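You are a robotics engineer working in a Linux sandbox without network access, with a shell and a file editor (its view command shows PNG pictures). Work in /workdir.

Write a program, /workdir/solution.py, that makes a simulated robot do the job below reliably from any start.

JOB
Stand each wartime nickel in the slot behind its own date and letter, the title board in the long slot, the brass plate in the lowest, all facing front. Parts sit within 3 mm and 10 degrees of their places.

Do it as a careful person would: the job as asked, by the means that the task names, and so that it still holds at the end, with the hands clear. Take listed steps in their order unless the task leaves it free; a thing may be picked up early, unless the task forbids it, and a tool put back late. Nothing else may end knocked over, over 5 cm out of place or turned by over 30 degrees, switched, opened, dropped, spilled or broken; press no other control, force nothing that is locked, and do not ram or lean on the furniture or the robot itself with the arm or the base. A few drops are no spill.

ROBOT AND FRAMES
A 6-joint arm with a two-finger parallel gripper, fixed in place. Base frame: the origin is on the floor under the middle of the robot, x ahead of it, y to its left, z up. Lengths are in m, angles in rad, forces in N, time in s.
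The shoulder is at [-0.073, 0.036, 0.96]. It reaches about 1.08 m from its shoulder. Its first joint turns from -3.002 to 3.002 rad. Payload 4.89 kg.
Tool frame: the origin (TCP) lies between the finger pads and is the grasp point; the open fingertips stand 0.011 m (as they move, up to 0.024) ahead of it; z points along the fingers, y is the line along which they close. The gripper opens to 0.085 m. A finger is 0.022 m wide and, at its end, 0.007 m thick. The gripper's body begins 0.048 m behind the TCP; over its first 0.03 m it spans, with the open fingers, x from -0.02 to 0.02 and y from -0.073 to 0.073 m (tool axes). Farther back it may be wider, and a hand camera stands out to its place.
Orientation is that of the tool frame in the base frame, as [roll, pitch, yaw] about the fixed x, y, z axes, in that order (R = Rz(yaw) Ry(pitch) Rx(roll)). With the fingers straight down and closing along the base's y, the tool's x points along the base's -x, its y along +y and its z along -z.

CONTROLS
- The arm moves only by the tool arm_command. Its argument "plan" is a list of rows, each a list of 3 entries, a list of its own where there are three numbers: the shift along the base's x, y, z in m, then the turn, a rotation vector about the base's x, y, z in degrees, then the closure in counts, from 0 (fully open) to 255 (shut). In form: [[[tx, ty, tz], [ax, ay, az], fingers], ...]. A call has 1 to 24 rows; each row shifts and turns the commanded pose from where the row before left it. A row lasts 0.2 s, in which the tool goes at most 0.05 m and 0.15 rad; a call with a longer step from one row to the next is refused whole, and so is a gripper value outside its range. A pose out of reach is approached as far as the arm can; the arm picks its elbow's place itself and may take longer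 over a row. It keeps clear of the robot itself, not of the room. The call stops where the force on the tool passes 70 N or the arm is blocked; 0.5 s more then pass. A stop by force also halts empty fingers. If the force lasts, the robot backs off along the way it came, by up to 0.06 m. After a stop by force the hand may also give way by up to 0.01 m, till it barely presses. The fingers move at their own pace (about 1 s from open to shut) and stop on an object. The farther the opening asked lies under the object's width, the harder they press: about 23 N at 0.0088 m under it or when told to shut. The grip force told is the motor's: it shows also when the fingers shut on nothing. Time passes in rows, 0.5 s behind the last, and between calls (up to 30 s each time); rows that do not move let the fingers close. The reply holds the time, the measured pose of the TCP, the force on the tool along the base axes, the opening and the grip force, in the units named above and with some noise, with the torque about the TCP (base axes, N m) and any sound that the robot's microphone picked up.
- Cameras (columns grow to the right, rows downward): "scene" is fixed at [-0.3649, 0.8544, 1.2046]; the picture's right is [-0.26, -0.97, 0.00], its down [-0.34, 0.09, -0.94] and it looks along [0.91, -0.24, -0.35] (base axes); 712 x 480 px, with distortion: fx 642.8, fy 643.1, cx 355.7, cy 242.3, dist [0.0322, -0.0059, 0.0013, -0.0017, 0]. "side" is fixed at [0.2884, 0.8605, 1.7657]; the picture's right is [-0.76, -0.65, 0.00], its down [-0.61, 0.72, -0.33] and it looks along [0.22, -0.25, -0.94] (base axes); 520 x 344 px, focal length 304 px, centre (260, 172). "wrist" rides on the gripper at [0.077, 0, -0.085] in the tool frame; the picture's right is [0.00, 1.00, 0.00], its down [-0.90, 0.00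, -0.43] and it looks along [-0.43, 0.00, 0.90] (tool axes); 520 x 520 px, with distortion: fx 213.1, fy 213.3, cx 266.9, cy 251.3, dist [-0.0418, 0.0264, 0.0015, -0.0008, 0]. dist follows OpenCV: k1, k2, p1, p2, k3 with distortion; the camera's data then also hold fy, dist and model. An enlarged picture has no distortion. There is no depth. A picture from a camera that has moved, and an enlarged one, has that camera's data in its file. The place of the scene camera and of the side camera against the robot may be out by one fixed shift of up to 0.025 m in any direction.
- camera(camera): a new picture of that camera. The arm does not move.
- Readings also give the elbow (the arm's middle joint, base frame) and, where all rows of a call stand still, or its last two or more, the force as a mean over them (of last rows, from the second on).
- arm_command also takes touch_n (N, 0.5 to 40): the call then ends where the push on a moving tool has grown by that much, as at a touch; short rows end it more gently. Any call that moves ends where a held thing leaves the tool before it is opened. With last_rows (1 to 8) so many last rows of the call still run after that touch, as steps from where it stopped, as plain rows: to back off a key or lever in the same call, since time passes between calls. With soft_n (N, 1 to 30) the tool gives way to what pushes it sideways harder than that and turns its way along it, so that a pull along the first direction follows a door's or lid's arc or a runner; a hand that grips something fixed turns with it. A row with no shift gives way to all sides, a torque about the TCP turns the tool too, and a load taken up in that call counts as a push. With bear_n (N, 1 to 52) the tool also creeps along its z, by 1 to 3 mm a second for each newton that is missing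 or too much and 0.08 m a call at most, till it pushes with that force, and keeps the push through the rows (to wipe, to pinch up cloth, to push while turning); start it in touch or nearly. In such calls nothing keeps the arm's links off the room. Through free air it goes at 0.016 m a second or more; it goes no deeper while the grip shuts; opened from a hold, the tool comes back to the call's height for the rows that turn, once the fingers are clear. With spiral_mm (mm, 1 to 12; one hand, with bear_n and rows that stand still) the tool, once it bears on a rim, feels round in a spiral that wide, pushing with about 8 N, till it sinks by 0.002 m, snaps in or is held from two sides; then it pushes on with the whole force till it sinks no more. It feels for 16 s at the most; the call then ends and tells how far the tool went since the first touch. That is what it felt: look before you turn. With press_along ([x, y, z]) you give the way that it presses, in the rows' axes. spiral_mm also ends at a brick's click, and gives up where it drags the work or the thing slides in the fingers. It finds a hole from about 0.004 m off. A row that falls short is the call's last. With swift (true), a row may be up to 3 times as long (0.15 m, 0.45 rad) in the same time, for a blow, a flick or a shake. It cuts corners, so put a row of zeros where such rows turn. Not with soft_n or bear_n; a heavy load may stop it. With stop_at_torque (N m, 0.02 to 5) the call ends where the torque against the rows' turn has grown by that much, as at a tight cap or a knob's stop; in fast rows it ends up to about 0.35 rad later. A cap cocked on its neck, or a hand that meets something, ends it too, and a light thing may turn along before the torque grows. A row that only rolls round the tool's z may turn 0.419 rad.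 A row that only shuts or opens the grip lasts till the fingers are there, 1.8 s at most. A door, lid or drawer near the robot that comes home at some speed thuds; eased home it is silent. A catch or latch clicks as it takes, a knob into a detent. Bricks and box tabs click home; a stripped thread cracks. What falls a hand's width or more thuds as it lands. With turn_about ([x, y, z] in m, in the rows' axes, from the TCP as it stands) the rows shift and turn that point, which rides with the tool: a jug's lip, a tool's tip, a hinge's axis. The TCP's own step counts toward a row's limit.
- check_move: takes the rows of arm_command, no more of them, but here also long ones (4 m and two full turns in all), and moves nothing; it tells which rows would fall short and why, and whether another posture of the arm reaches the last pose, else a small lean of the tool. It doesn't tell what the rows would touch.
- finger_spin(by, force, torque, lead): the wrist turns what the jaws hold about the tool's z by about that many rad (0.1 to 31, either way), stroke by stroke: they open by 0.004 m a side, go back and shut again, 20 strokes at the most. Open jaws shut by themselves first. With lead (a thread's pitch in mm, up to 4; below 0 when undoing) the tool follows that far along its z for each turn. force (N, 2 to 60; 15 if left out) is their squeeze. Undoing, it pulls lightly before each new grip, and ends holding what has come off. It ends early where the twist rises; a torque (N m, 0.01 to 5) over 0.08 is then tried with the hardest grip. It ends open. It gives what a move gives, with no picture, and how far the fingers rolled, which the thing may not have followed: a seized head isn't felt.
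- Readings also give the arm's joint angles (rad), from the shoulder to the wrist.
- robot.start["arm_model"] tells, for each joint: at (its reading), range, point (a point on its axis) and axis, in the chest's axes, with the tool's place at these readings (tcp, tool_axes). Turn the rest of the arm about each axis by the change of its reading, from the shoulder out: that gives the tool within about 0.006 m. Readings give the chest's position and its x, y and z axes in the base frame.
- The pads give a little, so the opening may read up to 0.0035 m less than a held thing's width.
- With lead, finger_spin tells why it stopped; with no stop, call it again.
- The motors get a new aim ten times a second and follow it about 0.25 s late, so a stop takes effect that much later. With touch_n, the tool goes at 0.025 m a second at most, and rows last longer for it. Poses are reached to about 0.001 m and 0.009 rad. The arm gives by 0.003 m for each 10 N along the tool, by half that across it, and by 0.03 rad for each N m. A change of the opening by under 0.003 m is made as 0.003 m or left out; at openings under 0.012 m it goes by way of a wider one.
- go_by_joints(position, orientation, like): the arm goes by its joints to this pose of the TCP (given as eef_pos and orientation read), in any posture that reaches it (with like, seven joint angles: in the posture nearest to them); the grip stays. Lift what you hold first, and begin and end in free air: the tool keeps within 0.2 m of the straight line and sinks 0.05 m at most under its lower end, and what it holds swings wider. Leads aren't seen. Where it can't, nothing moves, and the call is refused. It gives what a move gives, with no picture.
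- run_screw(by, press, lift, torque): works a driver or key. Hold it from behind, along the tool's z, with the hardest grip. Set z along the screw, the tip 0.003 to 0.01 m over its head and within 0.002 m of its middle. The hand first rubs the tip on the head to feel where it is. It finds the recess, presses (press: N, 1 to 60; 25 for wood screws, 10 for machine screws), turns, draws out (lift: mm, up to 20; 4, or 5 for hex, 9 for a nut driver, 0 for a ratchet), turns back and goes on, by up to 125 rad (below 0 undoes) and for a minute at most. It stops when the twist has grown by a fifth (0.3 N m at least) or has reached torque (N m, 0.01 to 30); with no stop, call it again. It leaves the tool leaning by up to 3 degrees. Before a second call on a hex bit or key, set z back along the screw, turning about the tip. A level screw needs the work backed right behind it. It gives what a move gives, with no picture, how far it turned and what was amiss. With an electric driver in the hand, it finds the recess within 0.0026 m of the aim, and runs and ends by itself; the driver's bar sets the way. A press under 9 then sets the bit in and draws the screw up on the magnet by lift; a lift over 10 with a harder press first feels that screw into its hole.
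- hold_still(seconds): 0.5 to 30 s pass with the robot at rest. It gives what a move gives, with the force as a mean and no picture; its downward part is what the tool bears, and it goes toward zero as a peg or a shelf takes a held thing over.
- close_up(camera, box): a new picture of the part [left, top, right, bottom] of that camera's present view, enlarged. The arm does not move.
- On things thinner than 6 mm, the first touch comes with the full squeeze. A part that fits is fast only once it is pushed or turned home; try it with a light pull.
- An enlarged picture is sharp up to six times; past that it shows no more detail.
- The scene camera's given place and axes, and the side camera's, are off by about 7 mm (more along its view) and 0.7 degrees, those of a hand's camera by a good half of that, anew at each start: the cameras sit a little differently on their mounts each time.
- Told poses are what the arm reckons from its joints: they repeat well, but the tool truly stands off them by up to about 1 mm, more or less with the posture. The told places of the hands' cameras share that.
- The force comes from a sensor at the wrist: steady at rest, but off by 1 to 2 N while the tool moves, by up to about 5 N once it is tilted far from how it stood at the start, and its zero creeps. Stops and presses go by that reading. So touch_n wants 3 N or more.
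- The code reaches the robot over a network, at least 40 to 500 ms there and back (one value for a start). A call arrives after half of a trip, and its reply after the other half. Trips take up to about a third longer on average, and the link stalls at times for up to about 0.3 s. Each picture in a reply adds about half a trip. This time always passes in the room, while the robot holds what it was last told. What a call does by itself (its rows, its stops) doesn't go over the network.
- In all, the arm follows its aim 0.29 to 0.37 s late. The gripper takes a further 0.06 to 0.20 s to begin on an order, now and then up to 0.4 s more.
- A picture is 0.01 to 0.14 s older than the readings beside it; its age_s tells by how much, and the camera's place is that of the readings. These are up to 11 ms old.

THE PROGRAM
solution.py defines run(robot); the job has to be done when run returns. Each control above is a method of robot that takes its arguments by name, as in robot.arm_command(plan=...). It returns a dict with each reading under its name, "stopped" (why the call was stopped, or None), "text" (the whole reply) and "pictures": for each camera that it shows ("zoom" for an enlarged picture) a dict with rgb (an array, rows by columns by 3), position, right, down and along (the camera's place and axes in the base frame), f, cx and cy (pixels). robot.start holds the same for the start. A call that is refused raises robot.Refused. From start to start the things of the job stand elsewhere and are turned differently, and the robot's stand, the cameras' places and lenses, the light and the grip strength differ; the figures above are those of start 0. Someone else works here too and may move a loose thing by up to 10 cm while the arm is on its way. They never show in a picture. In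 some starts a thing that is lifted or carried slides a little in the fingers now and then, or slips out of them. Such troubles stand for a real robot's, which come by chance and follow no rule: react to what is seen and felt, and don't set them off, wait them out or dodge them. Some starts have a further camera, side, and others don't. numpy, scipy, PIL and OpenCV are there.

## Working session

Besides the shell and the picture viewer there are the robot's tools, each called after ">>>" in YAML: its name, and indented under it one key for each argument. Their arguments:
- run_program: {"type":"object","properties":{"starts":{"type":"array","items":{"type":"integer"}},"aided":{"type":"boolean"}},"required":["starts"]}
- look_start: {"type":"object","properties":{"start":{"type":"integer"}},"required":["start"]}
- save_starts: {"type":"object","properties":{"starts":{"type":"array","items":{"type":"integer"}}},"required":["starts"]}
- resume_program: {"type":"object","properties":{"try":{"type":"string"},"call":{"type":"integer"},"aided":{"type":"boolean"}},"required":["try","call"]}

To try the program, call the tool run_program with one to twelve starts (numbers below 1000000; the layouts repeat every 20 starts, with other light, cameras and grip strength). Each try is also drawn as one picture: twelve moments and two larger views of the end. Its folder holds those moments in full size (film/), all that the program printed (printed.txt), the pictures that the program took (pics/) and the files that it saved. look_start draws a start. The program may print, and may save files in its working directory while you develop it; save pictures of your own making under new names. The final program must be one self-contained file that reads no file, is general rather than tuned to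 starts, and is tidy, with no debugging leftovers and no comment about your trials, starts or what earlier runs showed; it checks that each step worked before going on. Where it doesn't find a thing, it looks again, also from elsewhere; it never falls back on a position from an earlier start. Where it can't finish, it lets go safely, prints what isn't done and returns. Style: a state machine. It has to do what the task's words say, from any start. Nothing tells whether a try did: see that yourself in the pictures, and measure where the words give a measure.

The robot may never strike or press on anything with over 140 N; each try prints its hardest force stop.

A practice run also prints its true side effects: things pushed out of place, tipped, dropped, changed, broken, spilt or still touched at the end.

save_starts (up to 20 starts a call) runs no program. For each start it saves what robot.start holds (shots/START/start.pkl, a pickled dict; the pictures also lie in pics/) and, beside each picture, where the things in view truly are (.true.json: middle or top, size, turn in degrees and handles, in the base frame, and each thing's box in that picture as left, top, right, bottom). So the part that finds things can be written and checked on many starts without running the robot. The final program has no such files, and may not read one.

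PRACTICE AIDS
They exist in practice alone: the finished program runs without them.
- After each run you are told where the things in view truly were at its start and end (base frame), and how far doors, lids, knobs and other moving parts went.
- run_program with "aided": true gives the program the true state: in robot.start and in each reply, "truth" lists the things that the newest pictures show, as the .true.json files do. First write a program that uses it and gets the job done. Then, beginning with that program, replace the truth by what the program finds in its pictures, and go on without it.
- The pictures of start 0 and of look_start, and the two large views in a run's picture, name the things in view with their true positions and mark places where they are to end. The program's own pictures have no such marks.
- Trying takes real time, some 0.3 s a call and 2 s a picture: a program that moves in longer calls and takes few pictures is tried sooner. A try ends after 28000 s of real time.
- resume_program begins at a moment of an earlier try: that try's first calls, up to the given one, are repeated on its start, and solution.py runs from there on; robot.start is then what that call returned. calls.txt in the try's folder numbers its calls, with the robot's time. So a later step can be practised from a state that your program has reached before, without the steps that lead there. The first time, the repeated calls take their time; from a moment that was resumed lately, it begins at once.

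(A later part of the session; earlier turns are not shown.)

```bash
cd /workdir && cat src/b_vision.py
```

```text
# ---------------------------------------------------------------- seeing

TONES = {"white": lambda rgb: rgb.min(axis=2),
         "gold": lambda rgb: rgb[..., 0],
         "dark": lambda rgb: 255 - (rgb[..., 0] + rgb[..., 1]) / 2,
         "paper": lambda rgb: rgb[..., 1]}


class View:
    """An enlarged picture of the hand camera, whose told place is corrected by mount."""

    def __init__(self, picture, mount):
        self.rgb = picture["rgb"].astype(np.float32)
        axes = np.column_stack([picture["right"], picture["down"], picture["along"]])
        self.told = pose(picture["position"], Rotation.from_matrix(axes).as_matrix())
        self.lens = np.array([[picture["f"], 0, picture["cx"] - 0.5],
                              [0, picture["f"], picture["cy"] - 0.5], [0, 0, 1]])
        self.tones = {}
        self.set_mount(mount)

    def set_mount(self, mount):
        self.camera = nudged(self.told, mount)
        self.eye = self.camera[:3, 3]
        self.matrix = self.lens @ inverse(self.camera)[:3]

    def project(self, points):
        image = np.asarray(points) @ self.matrix[:, :3].T + self.matrix[:, 3]
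        return image[..., :2] / np.maximum(image[..., 2:], 1e-6)

    def shows(self, points):
        pixels = self.project(points)
        return ((pixels > 1) & (pixels < np.array(self.rgb.shape[1::-1]) - 2)).all(axis=-1)

    def on_level(self, point, height):
        """Where the line of sight through the point crosses that height."""
        ray = point - self.eye
        return self.eye + ray * (height - self.eye[2]) / ray[2]

    def ground(self, height):
        """The picture's corners on the level plane at that height."""
        rows, cols = self.rgb.shape[:2]
        pixels = np.array([[0, 0, 1], [cols, 0, 1], [cols, rows, 1], [0, rows, 1]])
        rays = pixels @ np.linalg.inv(self.matrix[:, :3]).T
        rays /= np.linalg.norm(rays, axis=1, keepdims=True)
        return self.eye + rays * (height - self.eye[2]) / np.minimum(rays[:, 2:], -0.45)

    def facing(self, plane):
        ray = self.eye - plane[:3, 3]
        return float(ray @ plane[:3, 2] / np.linalg.norm(ray))

    def pitch_at(self, point):
        return float((point - self.eye) @ self.camera[:3, 2] / self.lens[0, 0])

    def flatten(self, plane, shape, pitch, tone):
        """The plane as seen square on, and the map from those pixels to the plane's x, y, 1."""
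        if tone not in self.tones:
            self.tones[tone] = np.ascontiguousarray(TONES[tone](self.rgb))
        grid = np.array([[pitch, 0, -pitch * (shape[1] - 1) / 2],
                         [0, -pitch, pitch * (shape[0] - 1) / 2], [0, 0, 1]])
        flat = cv2.warpPerspective(self.tones[tone], self.matrix @ plane[:, [0, 1, 3]] @ grid,
                                   (int(shape[1]), int(shape[0])),
                                   flags=cv2.INTER_LINEAR | cv2.WARP_INVERSE_MAP,
                                   borderMode=cv2.BORDER_REPLICATE)
        return flat, grid


def on_plane(plane, grid, pixels):
    pixels = np.asarray(pixels, float)
    return carry(plane, (pixels @ grid[:, :2].T + grid[:, 2]) * [1, 1, 0])


def likeness(flat, pattern):
    """Correlation with the pattern at each shift; patches without contrast score nothing."""
    shape = pattern.shape
    centred = pattern - pattern.mean()
    product = cv2.matchTemplate(flat, centred / np.linalg.norm(centred), cv2.TM_CCORR)
    inner = np.s_[:product.shape[0], :product.shape[1]]
    mean = cv2.boxFilter(flat, -1, shape[::-1], anchor=(0, 0))[inner]
    square = cv2.sqrBoxFilter(flat, -1, shape[::-1], anchor=(0, 0))[inner]
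    return product / np.sqrt((np.maximum(square - mean ** 2, 0) + 4) * pattern.size)


def peaks(scores, least, count):
    tops = (scores >= cv2.dilate(scores, np.ones((7, 15), np.uint8))) & (scores > least)
    rows, cols = np.nonzero(tops)
    best = np.argsort(-scores[rows, cols])[:count]
    return [(float(scores[rows[k], cols[k]]), np.array([cols[k], rows[k]])) for k in best]


class Sighting:
    """Points of a thing, in its own frame, and the pixels at which a view shows them."""

    def __init__(self, view, points, pixels, score):
        self.view, self.points, self.pixels, self.score = view, points, pixels, score

    def misfit(self, frame):
        return (self.view.project(carry(frame, self.points)) - self.pixels).ravel()


def sight(view, frame, lettering, reach):
    """Finds the lettering within reach of where a thing at that frame would show it."""
    plane = frame @ lettering.place
    facing = view.facing(plane)
    if facing < 0.2 or not view.shows(plane[:3, 3]):
        return None
    native = view.pitch_at(plane[:3, 3])
    pitch = max(0.3 * MM, 0.8 * native)
    pattern = lettering.picture(pitch, max(0.7, 0.6 * native / math.sqrt(facing) / pitch))
    margin = int(reach / pitch) + 3
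    flat, grid = view.flatten(plane, np.array(pattern.shape) + 2 * margin, pitch, lettering.tone)
    _, score, _, shift = cv2.minMaxLoc(likeness(flat, pattern))
    if score < 0.4:
        return None
    warp = np.array([[1, 0, shift[0]], [0, 1, shift[1]]], np.float32)
    try:
        score, warp = cv2.findTransformECC(
            pattern, flat, warp, cv2.MOTION_AFFINE,
            (cv2.TERM_CRITERIA_COUNT | cv2.TERM_CRITERIA_EPS, 30, 1e-4), None, 3)
    except cv2.error:
        return None
    spots = corners([0.6, 0.6, 0])[::2, :2] * pattern.shape[::-1]
    spots += (np.array(pattern.shape[::-1]) - 1) / 2
    found = on_plane(plane, grid, spots @ warp[:, :2].T + warp[:, 2])
    ends = np.array([[0, 0], [1, 0], [1, 1], [0, 1]]) * pattern.shape[::-1]
    whole = view.shows(on_plane(plane, grid, ends @ warp[:, :2].T + warp[:, 2])).all()
    if score < 0.72 or not whole or np.abs(warp[:, :2] - np.eye(2)).max() > 0.45:
        return None
    return Sighting(view, on_plane(lettering.place, grid, spots + margin),
                    view.project(found), score)


def solve(sightings, prior, spread):
    """The frame that fits the sightings, within about spread (own axes) of the prior."""
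    def misfit(change):
        frame = nudged(prior, change * spread)
        return np.concatenate([s.misfit(frame) / 0.3 for s in sightings] + [change])
    change = least_squares(misfit, np.zeros(6), loss="soft_l1", f_scale=2.0, max_nfev=40).x
    return nudged(prior, change * spread)


def track(view, frame, prints, spread, reach, least=1):
    """Refines a thing's frame on its prints. Gives the frame and the sightings, or None."""
    prior, sightings = frame, []
    for window in (reach, min(reach, 4 * MM), 1.5 * MM):
        sightings = [s for s in (sight(view, frame, p, window) for p in prints) if s]
        if len(sightings) < least:
            return None
        frame = solve(sightings, prior, spread)
    sightings = [s for s in sightings if np.abs(s.misfit(frame)).max() < 2.5]
    return (frame, sightings) if len(sightings) >= least else None


def date_scores(view, plane, width, tone):
    """How well the last digit and the letter of the date on that plane agree with each date."""
    pitch, scores = 0.4 * MM, []
    blur = max(0.7, 0.7 * view.pitch_at(plane[:3, 3]) / pitch)
    for date in DATES:
        pattern = Print(DATE_INK[date], width, plane, tone).picture(pitch, blur)
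        flat, _ = view.flatten(plane, np.array(pattern.shape) + 4, pitch, tone)
        cuts = np.round(np.array([0.52, 0.74, 1.0]) * pattern.shape[1]).astype(int)
        scores.append(np.mean([likeness(flat[:, a:b + 4], pattern[:, a:b]).max()
                               for a, b in zip(cuts, cuts[1:])]))
    return np.array(scores)


def stand_guesses(view, level):
    """Frames of a stand on a table at that level whose labels fall on bright oblongs."""
    pitch = 2 * MM
    pattern = np.zeros((12, 27), np.float32)
    pattern[2:10, 2:25] = 1
    pattern[4:8, 4:23] = 0.6
    pattern = cv2.GaussianBlur(pattern, (0, 0), 0.7)
    middle = (np.array(pattern.shape[::-1]) - 1) / 2
    height = level + LABELS[:, 2].mean()
    ground = view.ground(height)
    guesses = []
    for yaw in np.arange(0, 180, 6) * DEG:
        local = carry(inverse(upright([0, 0, height], yaw)), ground)
        plane = upright([0, 0, height], yaw) @ pose((local.min(0) + local.max(0)) / 2)
        flat, grid = view.flatten(plane, np.ptp(local, axis=0)[1::-1] / pitch + 30, pitch, "paper")
        scores = likeness(flat, pattern)
        near = np.pad(cv2.dilate(scores, np.ones((5, 5), np.uint8)), 1)
        to_plane = np.linalg.inv(view.matrix @ plane[:, [0, 1, 3]] @ grid)
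        for (_, pixel), flip in itertools.product(peaks(scores, 0.55, 8), (0, math.pi)):
            point = on_plane(plane, grid, pixel + middle)
            spread = carry(upright([0, 0, 0], yaw + flip), LABELS)
            origins = np.array([view.on_level(point, level + z) for z in LABELS[:, 2]]) - spread
            image = view.project(origins[:, None] + spread) @ to_plane[:, :2].T + to_plane[:, 2]
            cells = np.round(image[..., :2] / image[..., 2:] - middle).astype(int) + 1
            cells = np.clip(cells, 0, np.array(near.shape[::-1]) - 1)
            support = np.maximum(near[cells[..., 1], cells[..., 0]] - 0.3, 0).sum(axis=1)
            guesses.append((support.max(), upright(origins[support.argmax()], yaw + flip)))
    guesses.sort(key=lambda guess: -guess[0])
    return [frame for support, frame in guesses[:6] if support > 1.2]


def standing_guesses(view, lettering, height):
    """Frames of upright parts, their middle at that height, that would show this lettering."""
    pitch = 0.9 * MM
    pattern = lettering.picture(pitch, 0.9)
    middle = (np.array(pattern.shape[::-1]) - 1) / 2
    level = height + lettering.place[2, 3]
    ground = view.ground(level)
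    guesses = []
    for yaw in np.arange(0, 360, 10) * DEG:
        axes = upright([view.eye[0], view.eye[1], level], yaw)
        local = carry(inverse(axes), ground)
        depth = max(local[:, 1].min(), 0.3 * (view.eye[2] - level))
        while depth < local[:, 1].max():
            span = min(np.ptp(local[:, 0]), 2.4 * depth)
            centre = np.clip((local[:, 0].min() + local[:, 0].max()) / 2, -span / 4, span / 4)
            plane = axes @ pose([centre, depth, 0]) @ FACE
            slack = 0.04 * (view.eye[2] - level) + 4 * MM
            shape = np.array(pattern.shape) + [2 * slack / pitch, span / pitch]
            flat, grid = view.flatten(plane, shape, pitch, lettering.tone)
            for score, pixel in peaks(likeness(flat, pattern), 0.55, 4):
                point = view.on_level(on_plane(plane, grid, pixel + middle), level)
                if view.shows(point):
                    frame = upright(point, yaw) @ pose(-lettering.place[:3, 3])
                    guesses.append((score, frame))
            depth *= 1.08
    return best_apart(guesses)


def best_apart(guesses, count=12):
    kept = []
    for _, frame in sorted(guesses, key=lambda guess: -guess[0]):
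        if len(kept) < count and all(distance(frame, other) > 20 * MM for other in kept):
            kept.append(frame)
    return kept
```

```bash
cd /workdir && cat src/c_arm.py src/d_plan.py
```

```text
# ---------------------------------------------------------------- the arm

FULL_OPENING = 85.3 * MM
ROLL_LIMIT = 2.98
DOWNWARD = pose(rotation=np.diag([1.0, -1.0, -1.0]))
CAMERA = pose([0.077, 0, -0.085], [[0, -0.9036, -0.4283], [1, 0, 0], [0, -0.4283, 0.9036]])


def tool_pose(position, yaw, tilt=(0, 0, 0)):
    """Fingers down with the camera toward yaw, then tipped by the rotation vector tilt."""
    return pose(position) @ turn(tilt) @ turn(UP * yaw) @ DOWNWARD


def yaw_and_tilt(tool):
    axis = np.cross(-UP, tool[:3, 2])
    sine = np.linalg.norm(axis)
    tilt = axis / max(sine, 1e-9) * math.atan2(sine, -tool[2, 2])
    return bearing(turn(-tilt)[:3, :3] @ tool[:3, 0]), tilt


def fingertip(opening):
    """How far the fingertips stand ahead of the TCP at that opening."""
    return math.sqrt(0.0575 ** 2 - (opening / 2 - 0.0057) ** 2) - 0.033


def hand_points(opening):
    """Points on the outside of the hand, in the tool frame."""
    tip, half = fingertip(opening), opening / 2
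    elbow = (0.062 + 0.08 * opening, -0.065 - 0.25 * opening)
    outline = [(half + 0.0065, tip, 0.011), (half + 0.0125, tip - 0.007, 0.011),
               (half + 0.0125, tip - 0.039, 0.011), (half + 0.028, tip - 0.044, 0.014),
               (half + 0.0325, tip - 0.051, 0.014), (*elbow, 0.014)]
    inside = [(half, tip, 0.011), (half, tip - 0.0375, 0.011)]
    links = [(half + 0.012, tip - 0.044, 0.02), (0.02, -0.08, 0.02), (0.02, -0.1, 0.0375)]
    points = []
    for line in (outline, inside, links):
        for start, end in zip(np.array(line), np.array(line[1:])):
            for y, z, x in np.linspace(start, end, 2 + int(np.linalg.norm(end - start) / 0.007)):
                points += [(a * x, b * y, z) for a in (-1, 0, 1) for b in (-1, 1)]
    palm = corners([0.04, 0.03, 0]) + [0, 0, -0.048]
    camera = corners([0.032, 0.026, 0.032]) + [0.082, 0, -0.098]
    casing = corners([0.024, 0.036, 0.04]) + [-0.042, 0, -0.1]
    return np.vstack([points, palm, camera, casing])


def clearance(points, boxes):
    """The least distance from the points to the boxes (frame, size); below zero inside one."""
    least = 1.0
    for frame, size in boxes:
        beyond = np.abs((points - frame[:3, 3]) @ frame[:3, :3]) - np.asarray(size) / 2
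        outside = np.linalg.norm(np.maximum(beyond, 0), axis=1)
        least = min(least, float((outside + np.minimum(beyond.max(axis=1), 0)).min()))
    return least


class Arm:
    """Moves the tool in rows and keeps track of the commanded and the measured pose."""

    def __init__(self, robot):
        self.robot = robot
        model = robot.start["arm_model"]
        points, axes = np.array(model["point"]), np.array(model["axis"])
        self.base = np.array(robot.start["chest position"]) + points[0]
        self.length = sum(np.linalg.norm(np.cross(b - a, axes[1]))
                          for a, b in ((points[1], points[3]), (points[3], points[4])))
        self.offset = (points[6] - points[0]) @ axes[1]
        self.wrist = abs((points[6] - points[5]) @ axes[5])
        self.hand = (model["tcp"] - points[5]) @ axes[6]
        self.closure = 0
        self.read(robot.start)
        self.aim = self.tool

    def read(self, reply):
        self.tool = pose(reply["eef_pos"],
                         Rotation.from_euler("xyz", reply["orientation"]).as_matrix())
        self.opening = reply["grip_width"]
        self.squeeze = reply["finger_force"]
        self.stopped = reply.get("stopped")

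    def posture(self, tool):
        """The reach to spare, the first joint's angle and the last joint's at a tool pose."""
        x, y, z = tool[:3, 3] - self.hand * tool[:3, 2] - self.base
        swing = math.atan2(y, x) - math.asin(min(1.0, self.offset / math.hypot(x, y)))
        cos, sin = math.cos(swing), math.sin(swing)
        along, drop = tool[0, 2] * cos + tool[1, 2] * sin, -tool[2, 2]
        norm = math.hypot(along, drop)
        link = np.array([drop * cos, drop * sin, along]) / norm
        spare = self.length - math.hypot(x * cos + y * sin - self.wrist * drop / norm,
                                         z - self.wrist * along / norm)
        return spare, swing, math.atan2(link @ tool[:3, 1], -link @ tool[:3, 0])

    def spare(self, tool):
        """The reach to spare at a tool pose; below zero where the arm cannot take it."""
        spare, _, roll = self.posture(tool)
        return spare if abs(roll) < ROLL_LIMIT and spare < 0.5 else -1.0

    def outward(self, point):
        return heading(bearing(point - self.base))

    def drawn_in(self, tool, spare=6 * MM):
        """The pose, moved toward the robot as far as it takes to reach it."""
        for _ in range(20):
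            lack = spare - self.posture(tool)[0]
            if lack < 0.1 * MM:
                break
            tool = shifted(tool, -lack * self.outward(tool[:3, 3]))
        return tool

    def path(self, start, goal, step):
        """Poses from start to goal, turning the way round that the wrist allows."""
        (yaw, tilt), (goal_yaw, goal_tilt) = yaw_and_tilt(start), yaw_and_tilt(goal)
        (spare, swing, roll), (goal_spare, goal_swing, goal_roll) = map(self.posture, (start, goal))
        sweep = goal_yaw - yaw
        sweep += math.tau * round((goal_swing - swing - goal_roll + roll - sweep) / math.tau)
        count = math.ceil(max(distance(start, goal) / step, 1,
                              (abs(sweep) + np.linalg.norm(goal_tilt - tilt)) / 0.135))
        return [self.drawn_in(tool_pose(start[:3, 3] + (goal - start)[:3, 3] * share,
                                        yaw + sweep * share, tilt + (goal_tilt - tilt) * share),
                              min(spare, goal_spare, 6 * MM))
                for share in np.arange(1, count + 1) / count]

    def set_opening(self, opening):
        self.closure = int(np.clip(round(255 * (1 - opening / FULL_OPENING)), 0, 255))

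    def move(self, *goals, step=0.04, rest=2, touch=None):
        """Goes through the goals and rests for some rows. Tells whether nothing stopped it."""
        poses = [self.aim]
        for goal in goals:
            poses += self.path(poses[-1], goal, step)
        poses += [poses[-1]] * rest
        options = {"touch_n": touch} if touch else {}
        for first in range(0, len(poses) - 1, 24):
            stretch = poses[first:first + 25]
            rows = [[(b - a)[:3, 3].tolist(), np.degrees(turn_between(a, b)).tolist(), self.closure]
                    for a, b in zip(stretch, stretch[1:])]
            self.read(self.robot.arm_command(plan=rows, **options))
            self.aim = stretch[-1]
            if self.stopped:
                self.aim = self.tool
                return False
        if distance(self.aim, self.tool) > 4 * MM or angle_between(self.aim, self.tool) > 2 * DEG:
            self.aim = self.tool
        return True

    def grip(self, opening):
        self.set_opening(opening)
        return self.move(rest=3)

    def settle(self, goal, point):
        """Trims the commanded pose until this point of the tool stands where the goal puts it."""
        for _ in range(4):
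            error = carry(goal, point) - carry(self.tool, point)
            if np.linalg.norm(error[:2]) < 0.35 * MM and abs(error[2]) < 0.8 * MM:
                break
            if not self.move(shifted(self.aim, 0.85 * error), rest=1):
                break


class Eye:
    """The hand camera: where to hold it, and its pictures."""

    def __init__(self, arm):
        self.arm = arm
        self.mount = np.zeros(6)
        picture = arm.robot.start["pictures"]["wrist"]
        self.focal, self.centre = picture["f"], np.array([picture["cx"], picture["cy"]])
        self.width = picture["rgb"].shape[0]

    def pixels(self, tool, points):
        local = carry(inverse(nudged(tool @ CAMERA, self.mount)), points)
        return self.centre + self.focal * local[:, :2] / np.maximum(local[:, 2:], 1 * MM)

    def look(self, points):
        """A picture enlarged around the points."""
        pixels = np.clip(self.pixels(self.arm.tool, points), 0, self.width)
        side = np.clip(1.06 * np.ptp(pixels, axis=0).max() + 6, self.width / 6, self.width)
        low = np.clip((pixels.min(0) + pixels.max(0) - side) / 2, 0, self.width - side)
        box = [int(value) for value in (*low, *(low + side))]
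        reply = self.arm.robot.close_up(camera="wrist", box=box)
        return View(reply["pictures"]["zoom"], self.mount)

    def vantage(self, place, points, like):
        """A tool pose near like in its turn, the camera near place and the points in clear view."""
        tilt = np.cross(self.arm.outward(place), UP)
        turns = [like] + [tool_pose(place, yaw * DEG, tilt * lean * DEG)
                          for yaw in range(0, 360, 20) for lean in (0, 15, 30)]
        best, least = None, math.inf
        for tool in turns:
            wanted = pose(place - tool[:3, :3] @ CAMERA[:3, 3], tool[:3, :3])
            tool = self.arm.drawn_in(wanted, 10 * MM)
            pixels = self.pixels(tool, points)
            hidden = np.maximum(np.maximum([20, 20] - pixels, pixels - [500, 268]), 0).max()
            cost = hidden / 10 + distance(tool, wanted) / 0.02 + angle_between(tool, like)
            if self.arm.spare(tool) > 0 and cost < least:
                best, least = tool, cost
        return best


# ---------------------------------------------------------------- grasps

class Grasp:
    """A way to hold a part: the tool's pose in the part's frame and the openings used."""

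    def __init__(self, kind, by_faces, side, tilt, offset):
        self.kind, self.by_faces = kind, by_faces
        self.width = kind.size[1] if by_faces else kind.size[0]
        self.opening = self.width + (11 * MM if by_faces else 12 * MM)
        self.overlap = kind.overlap
        middle = [offset, 0, (kind.size[2] - self.overlap) / 2]
        yaw = (0 if by_faces else -math.pi / 2) + (math.pi if side else 0)
        self.tool = (tool_pose(middle, yaw) @ turn([0, tilt, 0])
                     @ pose([0, 0, self.overlap / 2 - fingertip(self.width)]))
        self.points = np.vstack([hand_points(self.opening), hand_points(self.width)[::3]])
        self.cost = abs(tilt) / (15 * DEG) + abs(offset) / (10 * MM)
        if by_faces == (kind is PLATE):
            self.cost += 4
        if side and not by_faces:
            self.cost += 2

    def before(self, tool):
        """Where the fingertips are just clear of the part."""
        return tool @ pose([0, 0, -self.overlap - 8 * MM])


def grasps_of(kind):
    tilts = np.arange(-35, 36, 5) * DEG
    found = [Grasp(kind, True, side, tilt, offset)
             for side, tilt, offset in itertools.product((0, 1), tilts, kind.offsets)]
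    if kind.size[0] < FULL_OPENING - 12 * MM:
        found += [Grasp(kind, False, side, tilt, 0) for side in (0, 1) for tilt in tilts]
    return sorted(found, key=lambda grasp: grasp.cost)


def leaning(frame, kind, lean):
    """The part leant back in its slot, as far as the slot's play lets it."""
    pivot = pose([0, 0, kind.slot_depth / 2 - kind.size[2] / 2])
    return frame @ pivot @ turn([lean, 0, 0]) @ inverse(pivot)


def stance(arm, frame, grasp, obstacles, rise):
    """How to hold a part that stands at frame and is to move by rise: (cost, lean), or None."""
    options = []
    for lean in np.array([0, -0.5, 0.5, -1, 1]) * grasp.kind.lean:
        tool = leaning(frame, grasp.kind, lean) @ grasp.tool
        spare = min(arm.spare(tool), arm.spare(grasp.before(tool)),
                    arm.spare(shifted(tool, UP * (grasp.kind.slot_depth + 5 * MM))),
                    arm.posture(shifted(tool, UP * rise))[0] + 9 * MM)
        if spare > 2 * MM:
            cost = abs(lean) / (0.6 * DEG) + max(0, 14 * MM - spare) / (4 * MM)
            options.append((cost + max(0, abs(arm.posture(tool)[2]) - 2.8) * 10, lean, tool))
    for cost, lean, tool in sorted(options, key=lambda option: option[0])[:2]:
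        room = clearance(carry(tool, grasp.points), obstacles)
        if room > 1 * MM:
            return cost + max(0, 5 * MM - room) / (1.5 * MM), lean
    return None
```

```bash
cd /workdir && cat src/e_job.py src/zz_dev.py; cat runs/008_start0/dev.txt
```

```text
# ---------------------------------------------------------------- the job

LOOSE = np.array([50 * MM, 50 * MM, 30 * MM, 0.5 * DEG, 0.5 * DEG, 10 * DEG])
ON_TABLE = np.array([50 * MM, 50 * MM, 0.7 * MM, 0.15 * DEG, 0.15 * DEG, 10 * DEG])
STANDING = np.array([20 * MM, 20 * MM, 0.15 * MM, 0.3 * DEG, 0.2 * DEG, 10 * DEG])
FREE = np.array([20 * MM, 20 * MM, 10 * MM, 10 * DEG, 10 * DEG, 10 * DEG])


class Job:
    """The state machine. Each state is a method that returns the next one, or None at the end."""

    def __init__(self, robot):
        self.robot = robot
        self.arm = Arm(robot)
        self.eye = Eye(self.arm)
        self.table = self.arm.base[2] - 0.2
        self.stand = None
        self.labels = [label_print(k, None) for k in range(len(LABELS))]
        self.parts = [Part(date, HOLDER, holder_prints(date)) for date in DATES]
        self.parts += [Part("title board", TITLE, TITLE_PRINTS, LONG_SLOT),
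                       Part("brass plate", PLATE, PLATE_PRINTS, LOWEST_SLOT)]
        self.grasps = {kind: grasps_of(kind) for kind in (HOLDER, TITLE, PLATE)}
        self.part = self.grasp = self.in_hand = None

    def run(self):
        state = self.find_stand
        while state:
            state = state()

    # ------------------------------------------------------------ the room as known

    def obstacles(self, without=None):
        boxes = [(pose([0, 0, self.table - 0.05]), (4, 4, 0.1))]
        if self.stand is not None:
            for front, top in STEPS:
                depth = STAND_SIZE[1] / 2 - front
                boxes.append((self.stand @ pose([0, front + depth / 2, top / 2]),
                              (STAND_SIZE[0], depth, top)))
        for part in self.parts:
            frame = part.seat(self.stand) if part.placed else part.pose
            if frame is not None and part is not without:
                boxes.append((frame, part.kind.size))
        return boxes

    def aloft(self, tool):
        """The pose raised, if need be, until the hand and its load clear all that stands."""
        tops = [carry(frame, corners(size))[:, 2].max()
                for frame, size in self.obstacles(self.part if self.in_hand is not None else None)]
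        points = hand_points(self.arm.opening)
        if self.in_hand is not None:
            points = np.vstack([points, carry(self.in_hand, corners(self.part.kind.size))])
        lack = max(tops + [self.table + 0.1]) + 18 * MM - carry(tool, points)[:, 2].min()
        return self.arm.drawn_in(shifted(tool, UP * max(lack, 0)))

    def travel(self, goal, rest=2):
        """Goes up, across and down to the goal."""
        start, over = self.aloft(self.arm.aim), self.aloft(goal)
        route = [start, start] if distance(start, self.arm.aim) > 3 * MM else []
        if distance(over, goal) > 3 * MM:
            route += [over, over]
        return self.arm.move(*route, goal, rest=rest)

    def view_from(self, place, points, like=None):
        like = self.arm.aim if like is None else like
        self.travel(self.aloft(self.eye.vantage(place, points, like)))
        return self.eye.look(points)

    def view_of_stand(self, like=None, toward=(0, 0, 0)):
        outline = carry(self.stand, corners([0.25, 0.13, 0.04]) + [0, -0.012, 0.05])
        place = carry(self.stand, 0.5 * np.array(toward) * [1, 0.4, 0] + [0, -0.04, 0.3])
        return self.view_from(place, outline, like)

    def view_of_face(self, frame, kind, like=None):
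        outline = carry(frame, corners(kind.size + [0.03, 0.02, 0]))
        far = 1.35 if kind is TITLE else 1.0
        place = carry(frame, [0, -0.115 * far, 0]) + UP * (0.185 * far)
        return self.view_from(place, outline, like)

    def spot_stand(self, view, level, spread):
        """The stand's frame and sightings in a view, wherever it is; or None."""
        found = [track(view, guess, self.labels, spread, 8 * MM, 4)
                 for guess in stand_guesses(view, level)[:3]]
        return max(filter(None, found), key=lambda fit: len(fit[1]), default=None)

    def scan_spots(self):
        """Places on the table to search, those that the fixed camera looks at first."""
        scene = self.robot.start["pictures"]["scene"]
        aim = scene["position"] + scene["along"] * 1.15
        first = bearing((aim if self.stand is None else self.stand[:3, 3]) - self.arm.base)
        return [self.arm.base * [1, 1, 0] + heading(first + side * DEG) * 0.74 + UP * self.table
                for side in (0, 30, -30, 60, -60, 90, -90)
                if abs(first + side * DEG) < 2.6]

    # ------------------------------------------------------------ finding things

    def find_stand(self):
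        for spot in self.scan_spots():
            outward = self.arm.outward(spot)
            area = carry(upright(spot, bearing(outward)), corners([0.42, 0.5, 0]))
            view = self.view_from(spot - 0.1 * outward + 0.42 * UP, area,
                                  tool_pose(spot, bearing(-outward)))
            for rise in (0, 0.035, -0.035):
                found = self.spot_stand(view, self.table + rise, LOOSE)
                if found:
                    self.stand = found[0]
                    return self.calibrate
        return self.finish

    def calibrate(self):
        """Fits the camera's mount and the stand's frame to views from several sides."""
        sightings = []
        toward = bearing(self.arm.base - self.stand[:3, 3])
        for yaw, tilt in ((0, -28), (-80, 0), (-140, 10), (0, 12), (80, -20), (140, 0)):
            middle = carry(self.stand, LABELS.mean(axis=0))
            tool = tool_pose(middle, toward + yaw * DEG) @ turn([0, tilt * DEG, 0])
            tool = tool @ pose(-CAMERA[:3, 3] + [0.035, 0, -0.25])
            self.travel(self.aloft(self.arm.drawn_in(tool, 10 * MM)))
            view = self.eye.look(carry(self.stand, corners([0.26, 0.14, 0.04]) + [0, -0.012, 0.05]))
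            found = track(view, self.stand, self.labels, LOOSE, 14 * MM, 4)
            if not found:
                return self.find_stand
            sightings.append(found[1])
        dates = self.read_labels(sightings)
        self.labels = [label_print(k, date) for k, date in enumerate(dates)]
        for part in self.parts[:len(DATES)]:
            part.mouth = LABELS[dates.index(part.name)] + LABEL_TO_SLOT
        views = [group[0].view for group in sightings]
        fits = [track(view, self.stand, self.labels, LOOSE, 14 * MM, 4) for view in views]
        if self.fit_mount([s for fit in fits if fit for s in fit[1]]) > 0.6:
            return self.find_stand
        self.table = self.stand[2, 3]
        return self.survey

    def read_labels(self, groups):
        scores = np.zeros((len(LABELS), len(DATES)))
        for group in groups:
            frame = solve(group, self.stand, LOOSE)
            for k, label in enumerate(self.labels):
                scores[k] += date_scores(group[0].view, frame @ label.place, label.size[0], "dark")
        return [DATES[k] for k in linear_sum_assignment(-scores)[1]]

    def fit_mount(self, sightings):
        """Sets the mount and the stand's frame; gives the pixel error that is left."""
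        views = {s.view for s in sightings}
        spread = np.r_[[5 * MM] * 3, [0.6 * DEG] * 3, LOOSE]

        def misfit(change):
            for view in views:
                view.set_mount(change[:6] * spread[:6])
            frame = nudged(self.stand, change[6:] * spread[6:])
            return np.concatenate([s.misfit(frame) / 0.3 for s in sightings] + [change])
        fit = least_squares(misfit, np.zeros(12), loss="soft_l1", f_scale=2.0)
        error = 0.3 * float(np.std(fit.fun[:-12]))
        self.eye.mount = fit.x[:6] * spread[:6]
        self.stand = nudged(self.stand, fit.x[6:] * spread[6:])
        return error

    def standing_height(self, kind):
        return self.table + TRAY_HEIGHT + kind.size[2] / 2

    def note_standing(self, view):
        """Notes each part still to be placed that stands on a tray in this view."""
        wanted = {part.name: part for part in self.parts if not part.placed}
        searches = [(HOLDER, holder_prints(None), None)] if set(wanted) & set(DATES) else []
        searches += [(p.kind, p.prints, p) for p in wanted.values() if p.kind is not HOLDER]
        for kind, prints, known in searches:
            for guess in standing_guesses(view, prints[0], self.standing_height(kind)):
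                found = track(view, guess, prints, STANDING, 6 * MM)
                if found:
                    part = known or wanted.get(self.read_holder(view, found[0]))
                    if part:
                        part.pose = found[0]

    @staticmethod
    def read_holder(view, frame):
        band = holder_prints(None)[0]
        scores = date_scores(view, frame @ band.place, band.size[0], band.tone)
        second, best = np.sort(scores)[-2:]
        return DATES[scores.argmax()] if best > 0.8 and best - second > 0.025 else None

    def survey(self):
        middle = bearing(self.stand[:3, 3] - self.arm.base)
        for side, radius in ((24, 0.8), (-24, 0.8), (36, 0.82), (-36, 0.82), (14, 0.85), (-14, 0.85)):
            if all(part.placed or part.pose is not None for part in self.parts):
                break
            outward = heading(middle + side * DEG)
            spot = self.arm.base * [1, 1, 0] + outward * radius + UP * (self.table + 0.04)
            area = carry(upright(spot, bearing(outward)), corners([0.26, 0.3, 0]))
            self.note_standing(self.view_from(spot - 0.21 * outward + 0.27 * UP, area,
                                              tool_pose(spot, bearing(-outward), np.cross(outward, UP) * 0.5)))
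        return self.choose

    # ------------------------------------------------------------ one part

    def plan(self, part):
        """The best (grasp, lean on taking, lean on setting down) for the part, or None."""
        obstacles = self.obstacles(part)
        size = part.kind.size
        rest = (part.pose @ pose([0, 0, (part.kind.rest_height - size[2]) / 2]),
                (size[0] + 14 * MM, size[1] + 14 * MM, part.kind.rest_height))
        best, least = None, math.inf
        for grasp in self.grasps[part.kind]:
            if grasp.cost >= least:
                break
            take = stance(self.arm, part.pose, grasp, obstacles + [rest], 30 * MM)
            put = take and stance(self.arm, part.seat(self.stand), grasp, obstacles,
                                  55 * MM if part.kind is HOLDER else 30 * MM)
            if put and grasp.cost + take[0] + put[0] < least:
                best, least = (grasp, take[1], put[1]), grasp.cost + take[0] + put[0]
        return best

    def choose(self):
        for kind in (HOLDER, TITLE, PLATE):
            todo = [part for part in self.parts
                    if part.kind is kind and not part.placed and part.attempts < 3]
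            if todo:
                self.part = min(todo, key=lambda part: (round(part.mouth[1], 3), part.attempts))
                self.part.attempts += 1
                return self.sight_part if self.part.pose is not None else self.survey
        return self.finish

    def sight_part(self):
        part = self.part
        plan = self.plan(part)
        like = part.pose @ plan[0].tool if plan else None
        view = self.view_of_face(part.pose, part.kind, like)
        prior = part.pose.copy()
        prior[2, 3] = self.standing_height(part.kind)
        found = track(view, prior, part.prints, STANDING, 6 * MM)
        if not found or part.kind is HOLDER and self.read_holder(view, found[0]) != part.name:
            for other in self.parts:
                other.pose = None
            return self.survey
        part.pose = found[0]
        return self.take

    def take(self):
        part, arm = self.part, self.arm
        plan = self.plan(part)
        if not plan:
            return self.choose
        self.grasp, lean, _ = plan
        goal = leaning(part.pose, part.kind, lean) @ self.grasp.tool
        arm.set_opening(self.grasp.opening)
        before = self.grasp.before(goal)
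        self.travel(before)
        arm.settle(before, [0, 0, 0.015])
        if not arm.move(shifted(arm.aim, (goal - before)[:3, 3]), step=5 * MM, rest=1, touch=5):
            arm.move(before, step=0.01)
            return self.choose
        arm.settle(goal, [0, 0, 0.015])
        arm.grip(max(0, self.grasp.width - 12 * MM))
        if abs(arm.opening - self.grasp.width) > 2.5 * MM:
            arm.grip(self.grasp.opening)
            arm.move(before, step=0.01)
            return self.choose
        held = inverse(self.grasp.tool)
        held[[0, 2], 3] = (inverse(arm.tool) @ leaning(part.pose, part.kind, lean))[[0, 2], 3]
        self.in_hand = held
        return self.lift

    def lift(self):
        self.arm.move(shifted(self.arm.aim, UP * (self.part.kind.rest_height + 5 * MM)),
                      step=6 * MM, rest=0)
        return self.sight_slot

    def sight_slot(self):
        part = self.part
        view = self.view_of_stand(part.seat(self.stand) @ self.grasp.tool, part.mouth)
        prior = upright([*self.stand[:2, 3], self.table], 0) @ pose(rotation=self.stand[:3, :3])
        found = (track(view, prior, self.labels, ON_TABLE, 5 * MM, 3)
                 or self.spot_stand(view, self.table, ON_TABLE))
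        if not found:
            return self.finish
        self.stand = found[0]
        return self.insert

    def insert(self):
        part, arm = self.part, self.arm
        seat = part.seat(self.stand)
        put = stance(arm, seat, self.grasp, self.obstacles(part), 30 * MM)
        if not put or abs(arm.opening - self.grasp.width) > 2.5 * MM:
            return self.finish
        goal = leaning(seat, part.kind, put[1]) @ inverse(self.in_hand)
        foot = carry(self.in_hand, [0, 0, -part.kind.size[2] / 2])
        rise = part.kind.slot_depth + 3 * MM
        self.travel(shifted(goal, UP * (rise + 12 * MM)), rest=0)
        arm.move(shifted(goal, UP * rise), step=6 * MM)
        self.hovering()
        for across, along in ((0, 0), (1.2, 0), (-1.2, 0), (0, 2), (0, -2)):
            offset = seat[:3, :3] @ [along * MM, across * MM, 0]
            arm.settle(shifted(goal, UP * rise + offset), foot)
            for force in (5, 12):
                gap = arm.tool[2, 3] - goal[2, 3]
                arm.move(shifted(arm.aim, -UP * (gap + 3 * MM)), step=3 * MM, rest=0, touch=force)
                gap = arm.tool[2, 3] - goal[2, 3]
                self.pushed(gap, force)
                if gap < 1.8 * MM:
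                    return self.release
            arm.move(shifted(goal, UP * rise), step=6 * MM)
        return self.finish

    def hovering(self):
        pass

    def pushed(self, gap, force):
        pass

    def release(self):
        self.arm.grip(self.grasp.opening)
        self.in_hand = None
        self.arm.move(self.grasp.before(self.arm.aim), step=0.012, rest=0)
        self.part.placed = True
        return self.verify

    def verify(self):
        part = self.part
        seat = part.seat(self.stand)
        view = self.view_of_face(seat, part.kind)
        found = track(view, seat, part.prints, FREE, 6 * MM)
        self.seen = found
        return self.choose

    def finish(self):
        self.arm.move(self.aloft(self.arm.aim))
        missing = [part.name for part in self.parts if not part.placed]
        print("Not done: " + ", ".join(missing) if missing else "All parts stand in their slots.")


def run(robot):
    Job(robot).run()


# ======== DEV HOOK (not in final) ========
import pickle as _pk, traceback as _tb, time as _time
np.set_printoptions(precision=1, suppress=True, linewidth=200)
_LOG = []; _F = open("dev.txt", "w") if __name__ != "solution" else None
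def dbg(*a): print(*a, file=_F, flush=True)
class _Spy:
    def __init__(s, r): s.r = r; s.start = r.start; s.Refused = r.Refused; s.n = 0; s.truth = {}; s.last = r.start; s.job = None; s.state = ""; s.t = 0
    def __getattr__(s, name):
        def call(**kw):
            rep = getattr(s.r, name)(**kw); s.n += 1
            if "time" in rep: s.last = rep; s.t = rep["time"]
            if rep.get("stopped") and "as much as was asked" not in rep["stopped"]: dbg("   STOP", s.n, rep["stopped"][:150])
            for line in rep["text"].split("\n"):
                if any(k in line for k in ("sound", "heard", "short")): dbg("   TEXT", s.n, line[:200])
            if rep.get("pictures"):
                j = s.job; s.things = rep.get("truth")
                pic = dict(list(rep["pictures"].values())[0]); pic["rgb"] = cv2.imencode(".jpg", pic["rgb"], [1, 97])[1]
                _LOG.append(dict(n=s.n, pic=pic, state=s.state, tool=j.arm.tool, mount=j.eye.mount, stand=j.stand, table=j.table, part=j.part and j.part.name,
                                 ppose=j.part and j.part.pose, in_hand=j.in_hand, truth=rep.get("truth"), opening=j.arm.opening))
            return rep
        return call
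def _near(spy, frame, key):
    T = [t for t in (getattr(spy, "things", None) or []) if key in t["name"]]
    if not T or frame is None: return ""
    t = min(T, key=lambda t: np.linalg.norm(np.array(t["centre"]) - frame[:3, 3]))
    e = (frame[:3, 3] - t["centre"]) @ frame[:3, :3] * 1000
    return f"err{e} yaw{(bearing(frame[:, 0]) / DEG - t['yaw'] + 180) % 360 - 180:.1f} tilt{t['tilt']}"
_KEY = lambda p: "holder" if p.kind is HOLDER else p.name
def run(robot):
    spy = _Spy(robot); job = Job(spy); spy.job = job
    def hov():
        job.eye.look(carry(job.arm.tool @ job.in_hand, corners(job.part.kind.size + 0.02)))
        dbg("    hover", _near(spy, job.arm.tool @ job.in_hand, _KEY(job.part)), "w", job.arm.opening)
    if hasattr(job, "hovering"): job.hovering = hov
    job.pushed = lambda gap, f: dbg(f"    push {f} gap {gap * 1000:.1f}", bool(job.arm.stopped), spy.last["force"], spy.last["moment"])
    job.dbg = dbg
    state = globals().get("_first", lambda j: j.find_stand)(job)
    try:
        while state:
            name = spy.state = state.__name__; t0 = _time.process_time(); n0 = spy.n
            state = state(); p = job.part; extra = ""
            if name in ("calibrate",): extra = f"mount{job.eye.mount * 1000} table {job.table:.4f}"
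            if name in ("calibrate", "sight_slot", "find_stand") and job.stand is not None: extra += " " + _near(spy, job.stand @ pose([0, 0, .035]), "stand") + f" {job.stand[:3, 3] * 1000} {bearing(job.stand[:, 0]) / DEG:.2f}"
            if name == "survey": extra = "missing " + str([q.name for q in job.parts if q.pose is None and not q.placed])
            if name == "choose" and p: extra = p.name
            if name == "sight_part": extra = _near(spy, p.pose, _KEY(p))
            if name == "take" and job.grasp: g = job.grasp; extra = f"faces={g.by_faces} cost={g.cost:.1f} z={g.tool[:3, 2]} x={g.tool[:3, 0]} spare={job.arm.posture(job.arm.tool)[0] * 1000:.0f} w={job.arm.opening}"
            if name == "verify" and getattr(job, "seen", None): d = inverse(p.seat(job.stand)) @ job.seen[0]; extra = f"{d[:3, 3] * 1000} {turn_between(np.eye(4), d) / DEG} " + _near(spy, p.seat(job.stand), _KEY(p))
            dbg(f"[{n0}-{spy.n} t{spy.t:.0f} c{_time.process_time() - t0:.1f}] {name} {extra}")
    except Exception:
        dbg(_tb.format_exc()); raise
    finally:
        _pk.dump(_LOG, open("log.pkl", "wb"))
[0-2 t4 c0.9] find_stand  err[-7.1 -0.4 -2.4] yaw0.1 tilt0 [510.2 672.1 757.5] -48.88
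[2-14 t28 c3.4] calibrate mount[-5.7  2.1 -3.6  2.9 -1.1 11.4] table 0.7615 err[-1.6 -0.2  1.5] yaw-0.5 tilt0 [513.7 668.1 761.5] -49.45
[14-18 t43 c5.4] survey missing []
[18-18 t43 c0.0] choose 1942 P
[18-20 t51 c0.3] sight_part err[-0.7 -0.4  1.3] yaw-0.9 tilt0
[20-28 t63 c0.2] take faces=True cost=0.0 z=[ 0.  0. -1.] x=[1. 0. 0.] spare=100 w=0.0064
[28-29 t64 c0.0] lift 
[29-31 t68 c0.2] sight_slot  err[-1.9 -0.5  1.3] yaw-0.5 tilt0 [513.3 668.1 761.3] -49.46
    hover err[-0.5 -0.   1.5] yaw0.3 tilt0 w 0.0064
    push 5 gap 7.1 True [0.5, -0.5, -0.4] [0.06, 0.06, 0.01]
    push 12 gap -0.1 False [-0.5, -1.2, 5.6] [-0.05, -0.02, 0.02]
[31-40 t81 c0.1] insert 
[40-42 t85 c0.0] release 
[42-44 t87 c0.1] verify [ 0.7 -0.4 -1.7] [-0.7  0.  -0.5] err[-1.4  0.1  1.5] yaw0.5 tilt0
[44-44 t87 c0.0] choose 1942 S
[44-46 t90 c0.3] sight_part err[-0.6 -0.7  1.3] yaw-0.9 tilt0
[46-57 t106 c0.2] take faces=True cost=0.0 z=[ 0.  0. -1.] x=[1. 0. 0.] spare=69 w=0.0064
[57-58 t107 c0.0] lift 
[58-60 t111 c0.2] sight_slot  err[-1.4 -0.1  1.1] yaw-0.5 tilt0 [514.  668.1 761.1] -49.48
    hover err[-0.4  0.4  0.7] yaw0.4 tilt0 w 0.0064
    push 5 gap 7.8 True [0.3, -0.4, 0.3] [0.01, -0.01, 0.02]
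    push 12 gap 7.7 True [0.2, -0.2, 0.8] [0.0, -0.03, 0.02]
    push 5 gap 7.9 True [-0.1, 0.1, 0.3] [-0.11, 0.04, 0.01]
    push 12 gap 7.5 True [-0.6, -0.5, 0.6] [-0.03, -0.01, 0.01]
    push 5 gap 6.6 True [1.4, 0.5, -0.9] [0.02, -0.02, -0.01]
    push 12 gap -0.0 False [2.5, -1.7, 4.5] [-0.03, -0.03, 0.02]
[60-80 t138 c0.1] insert 
[80-82 t141 c0.0] release 
[82-84 t144 c0.1] verify [ 0.4 -0.8 -1.7] [-0.8  0.   0. ] err[-1.1  0.6  1.2] yaw-0.5 tilt0
[84-84 t144 c0.0] choose 1943 P
[84-87 t151 c0.3] sight_part err[-1.  -0.   1.4] yaw-0.6 tilt0
[87-94 t162 c0.2] take faces=True cost=0.0 z=[ 0.  0. -1.] x=[-1.  0.  0.] spare=153 w=0.0064
[94-95 t163 c0.0] lift 
[95-97 t168 c0.2] sight_slot  err[-1.5 -0.   1.4] yaw-0.5 tilt0 [514.  668.2 761.4] -49.46
    hover err[-1.1  0.4  1.4] yaw0.1 tilt0 w 0.0064
    push 5 gap 6.6 True [0.2, 0.1, -1.0] [-0.06, 0.01, 0.0]
    push 12 gap -0.0 False [-0.2, -0.5, 4.2] [-0.05, 0.08, 0.03]
[97-106 t181 c0.1] insert 
[106-108 t184 c0.0] release 
[108-110 t187 c0.1] verify [ 0.3  0.5 -1.5] [-1.3  0.1 -0.6] err[-1.2 -0.7  1.3] yaw0.5 tilt0
[110-110 t187 c0.0] choose 1943 D
[110-112 t190 c0.4] sight_part err[-0.4 -0.8  1.4] yaw0.2 tilt0
[112-112 t190 c0.3] take faces=True cost=0.0 z=[ 0.  0. -1.] x=[-1.  0.  0.] spare=96 w=0.0168
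[112-112 t190 c0.0] choose 1943 D
[112-114 t193 c0.4] sight_part err[-0.6 -0.5  1.4] yaw0.2 tilt0
[114-114 t193 c0.2] take faces=True cost=0.0 z=[ 0.  0. -1.] x=[-1.  0.  0.] spare=98 w=0.0168
[114-114 t193 c0.0] choose 1943 D
[114-116 t195 c0.4] sight_part err[-0.6 -0.5  1.4] yaw0.3 tilt0
[116-116 t195 c0.3] take faces=True cost=0.0 z=[ 0.  0. -1.] x=[-1.  0.  0.] spare=98 w=0.0168
[116-116 t195 c0.0] choose 1943 S
[116-119 t202 c0.4] sight_part err[-0.7 -1.1  1.3] yaw-0.9 tilt0
[119-123 t210 c0.3] take faces=True cost=0.0 z=[ 0.  0. -1.] x=[1. 0. 0.] spare=47 w=0.0064
[123-124 t212 c0.0] lift 
[124-126 t216 c0.2] sight_slot  err[-1.9 -0.5  1.5] yaw-0.5 tilt0 [513.4 668.2 761.5] -49.47
    hover err[-0.8  0.7  0.8] yaw-0.3 tilt0 w 0.0064
    push 5 gap 7.2 True [0.5, 0.1, -0.4] [-0.03, 0.04, 0.0]
    push 12 gap -0.5 False [0.6, -0.8, 4.1] [-0.03, 0.16, 0.02]
[126-132 t225 c0.1] insert 
[132-134 t229 c0.0] release 
[134-136 t231 c0.1] verify [ 0.5 -0.5 -2. ] [-1.3 -0.  -0.2] err[-1.9 -0.1  1.7] yaw-0.5 tilt0
[136-136 t231 c0.0] choose 1944 P
[136-138 t235 c0.3] sight_part err[-0.4 -0.1  1.3] yaw-0.8 tilt0
[138-149 t251 c0.2] take faces=True cost=0.0 z=[ 0.  0. -1.] x=[1. 0. 0.] spare=91 w=0.0064
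[149-150 t252 c0.0] lift 
[150-152 t256 c0.2] sight_slot  err[-2.  -0.3  1.4] yaw-0.5 tilt0 [513.5 668.4 761.4] -49.49
    hover err[-0.4 -0.5  3.8] yaw-0.0 tilt1 w 0.0064
    push 5 gap 9.8 True [1.3, -0.1, -0.3] [-0.1, 0.06, 0.01]
    push 12 gap 2.3 False [1.4, -2.0, 9.4] [-0.3, -0.01, 0.02]
    push 5 gap 10.2 True [0.7, 0.2, 0.6] [-0.08, 0.08, -0.01]
    push 12 gap 10.0 True [0.8, -0.2, 1.0] [-0.06, 0.09, -0.02]
    push 5 gap 10.4 True [2.0, 0.3, 0.4] [-0.02, 0.08, 0.01]
    push 12 gap 10.0 True [3.2, -0.4, 0.8] [-0.02, 0.0, 0.0]
    push 5 gap 2.5 True [0.4, 0.5, 0.8] [-0.07, 0.03, 0.03]
    push 12 gap 2.2 False [-1.0, -0.7, 9.1] [-0.23, 0.02, 0.03]
    push 5 gap 11.0 True [0.7, 0.5, 0.0] [-0.07, 0.07, 0.0]
    push 12 gap 10.7 True [0.7, 0.5, 0.0] [-0.07, 0.08, 0.0]
[152-186 t301 c0.2] insert 
[186-187 t302 c0.0] finish 
```

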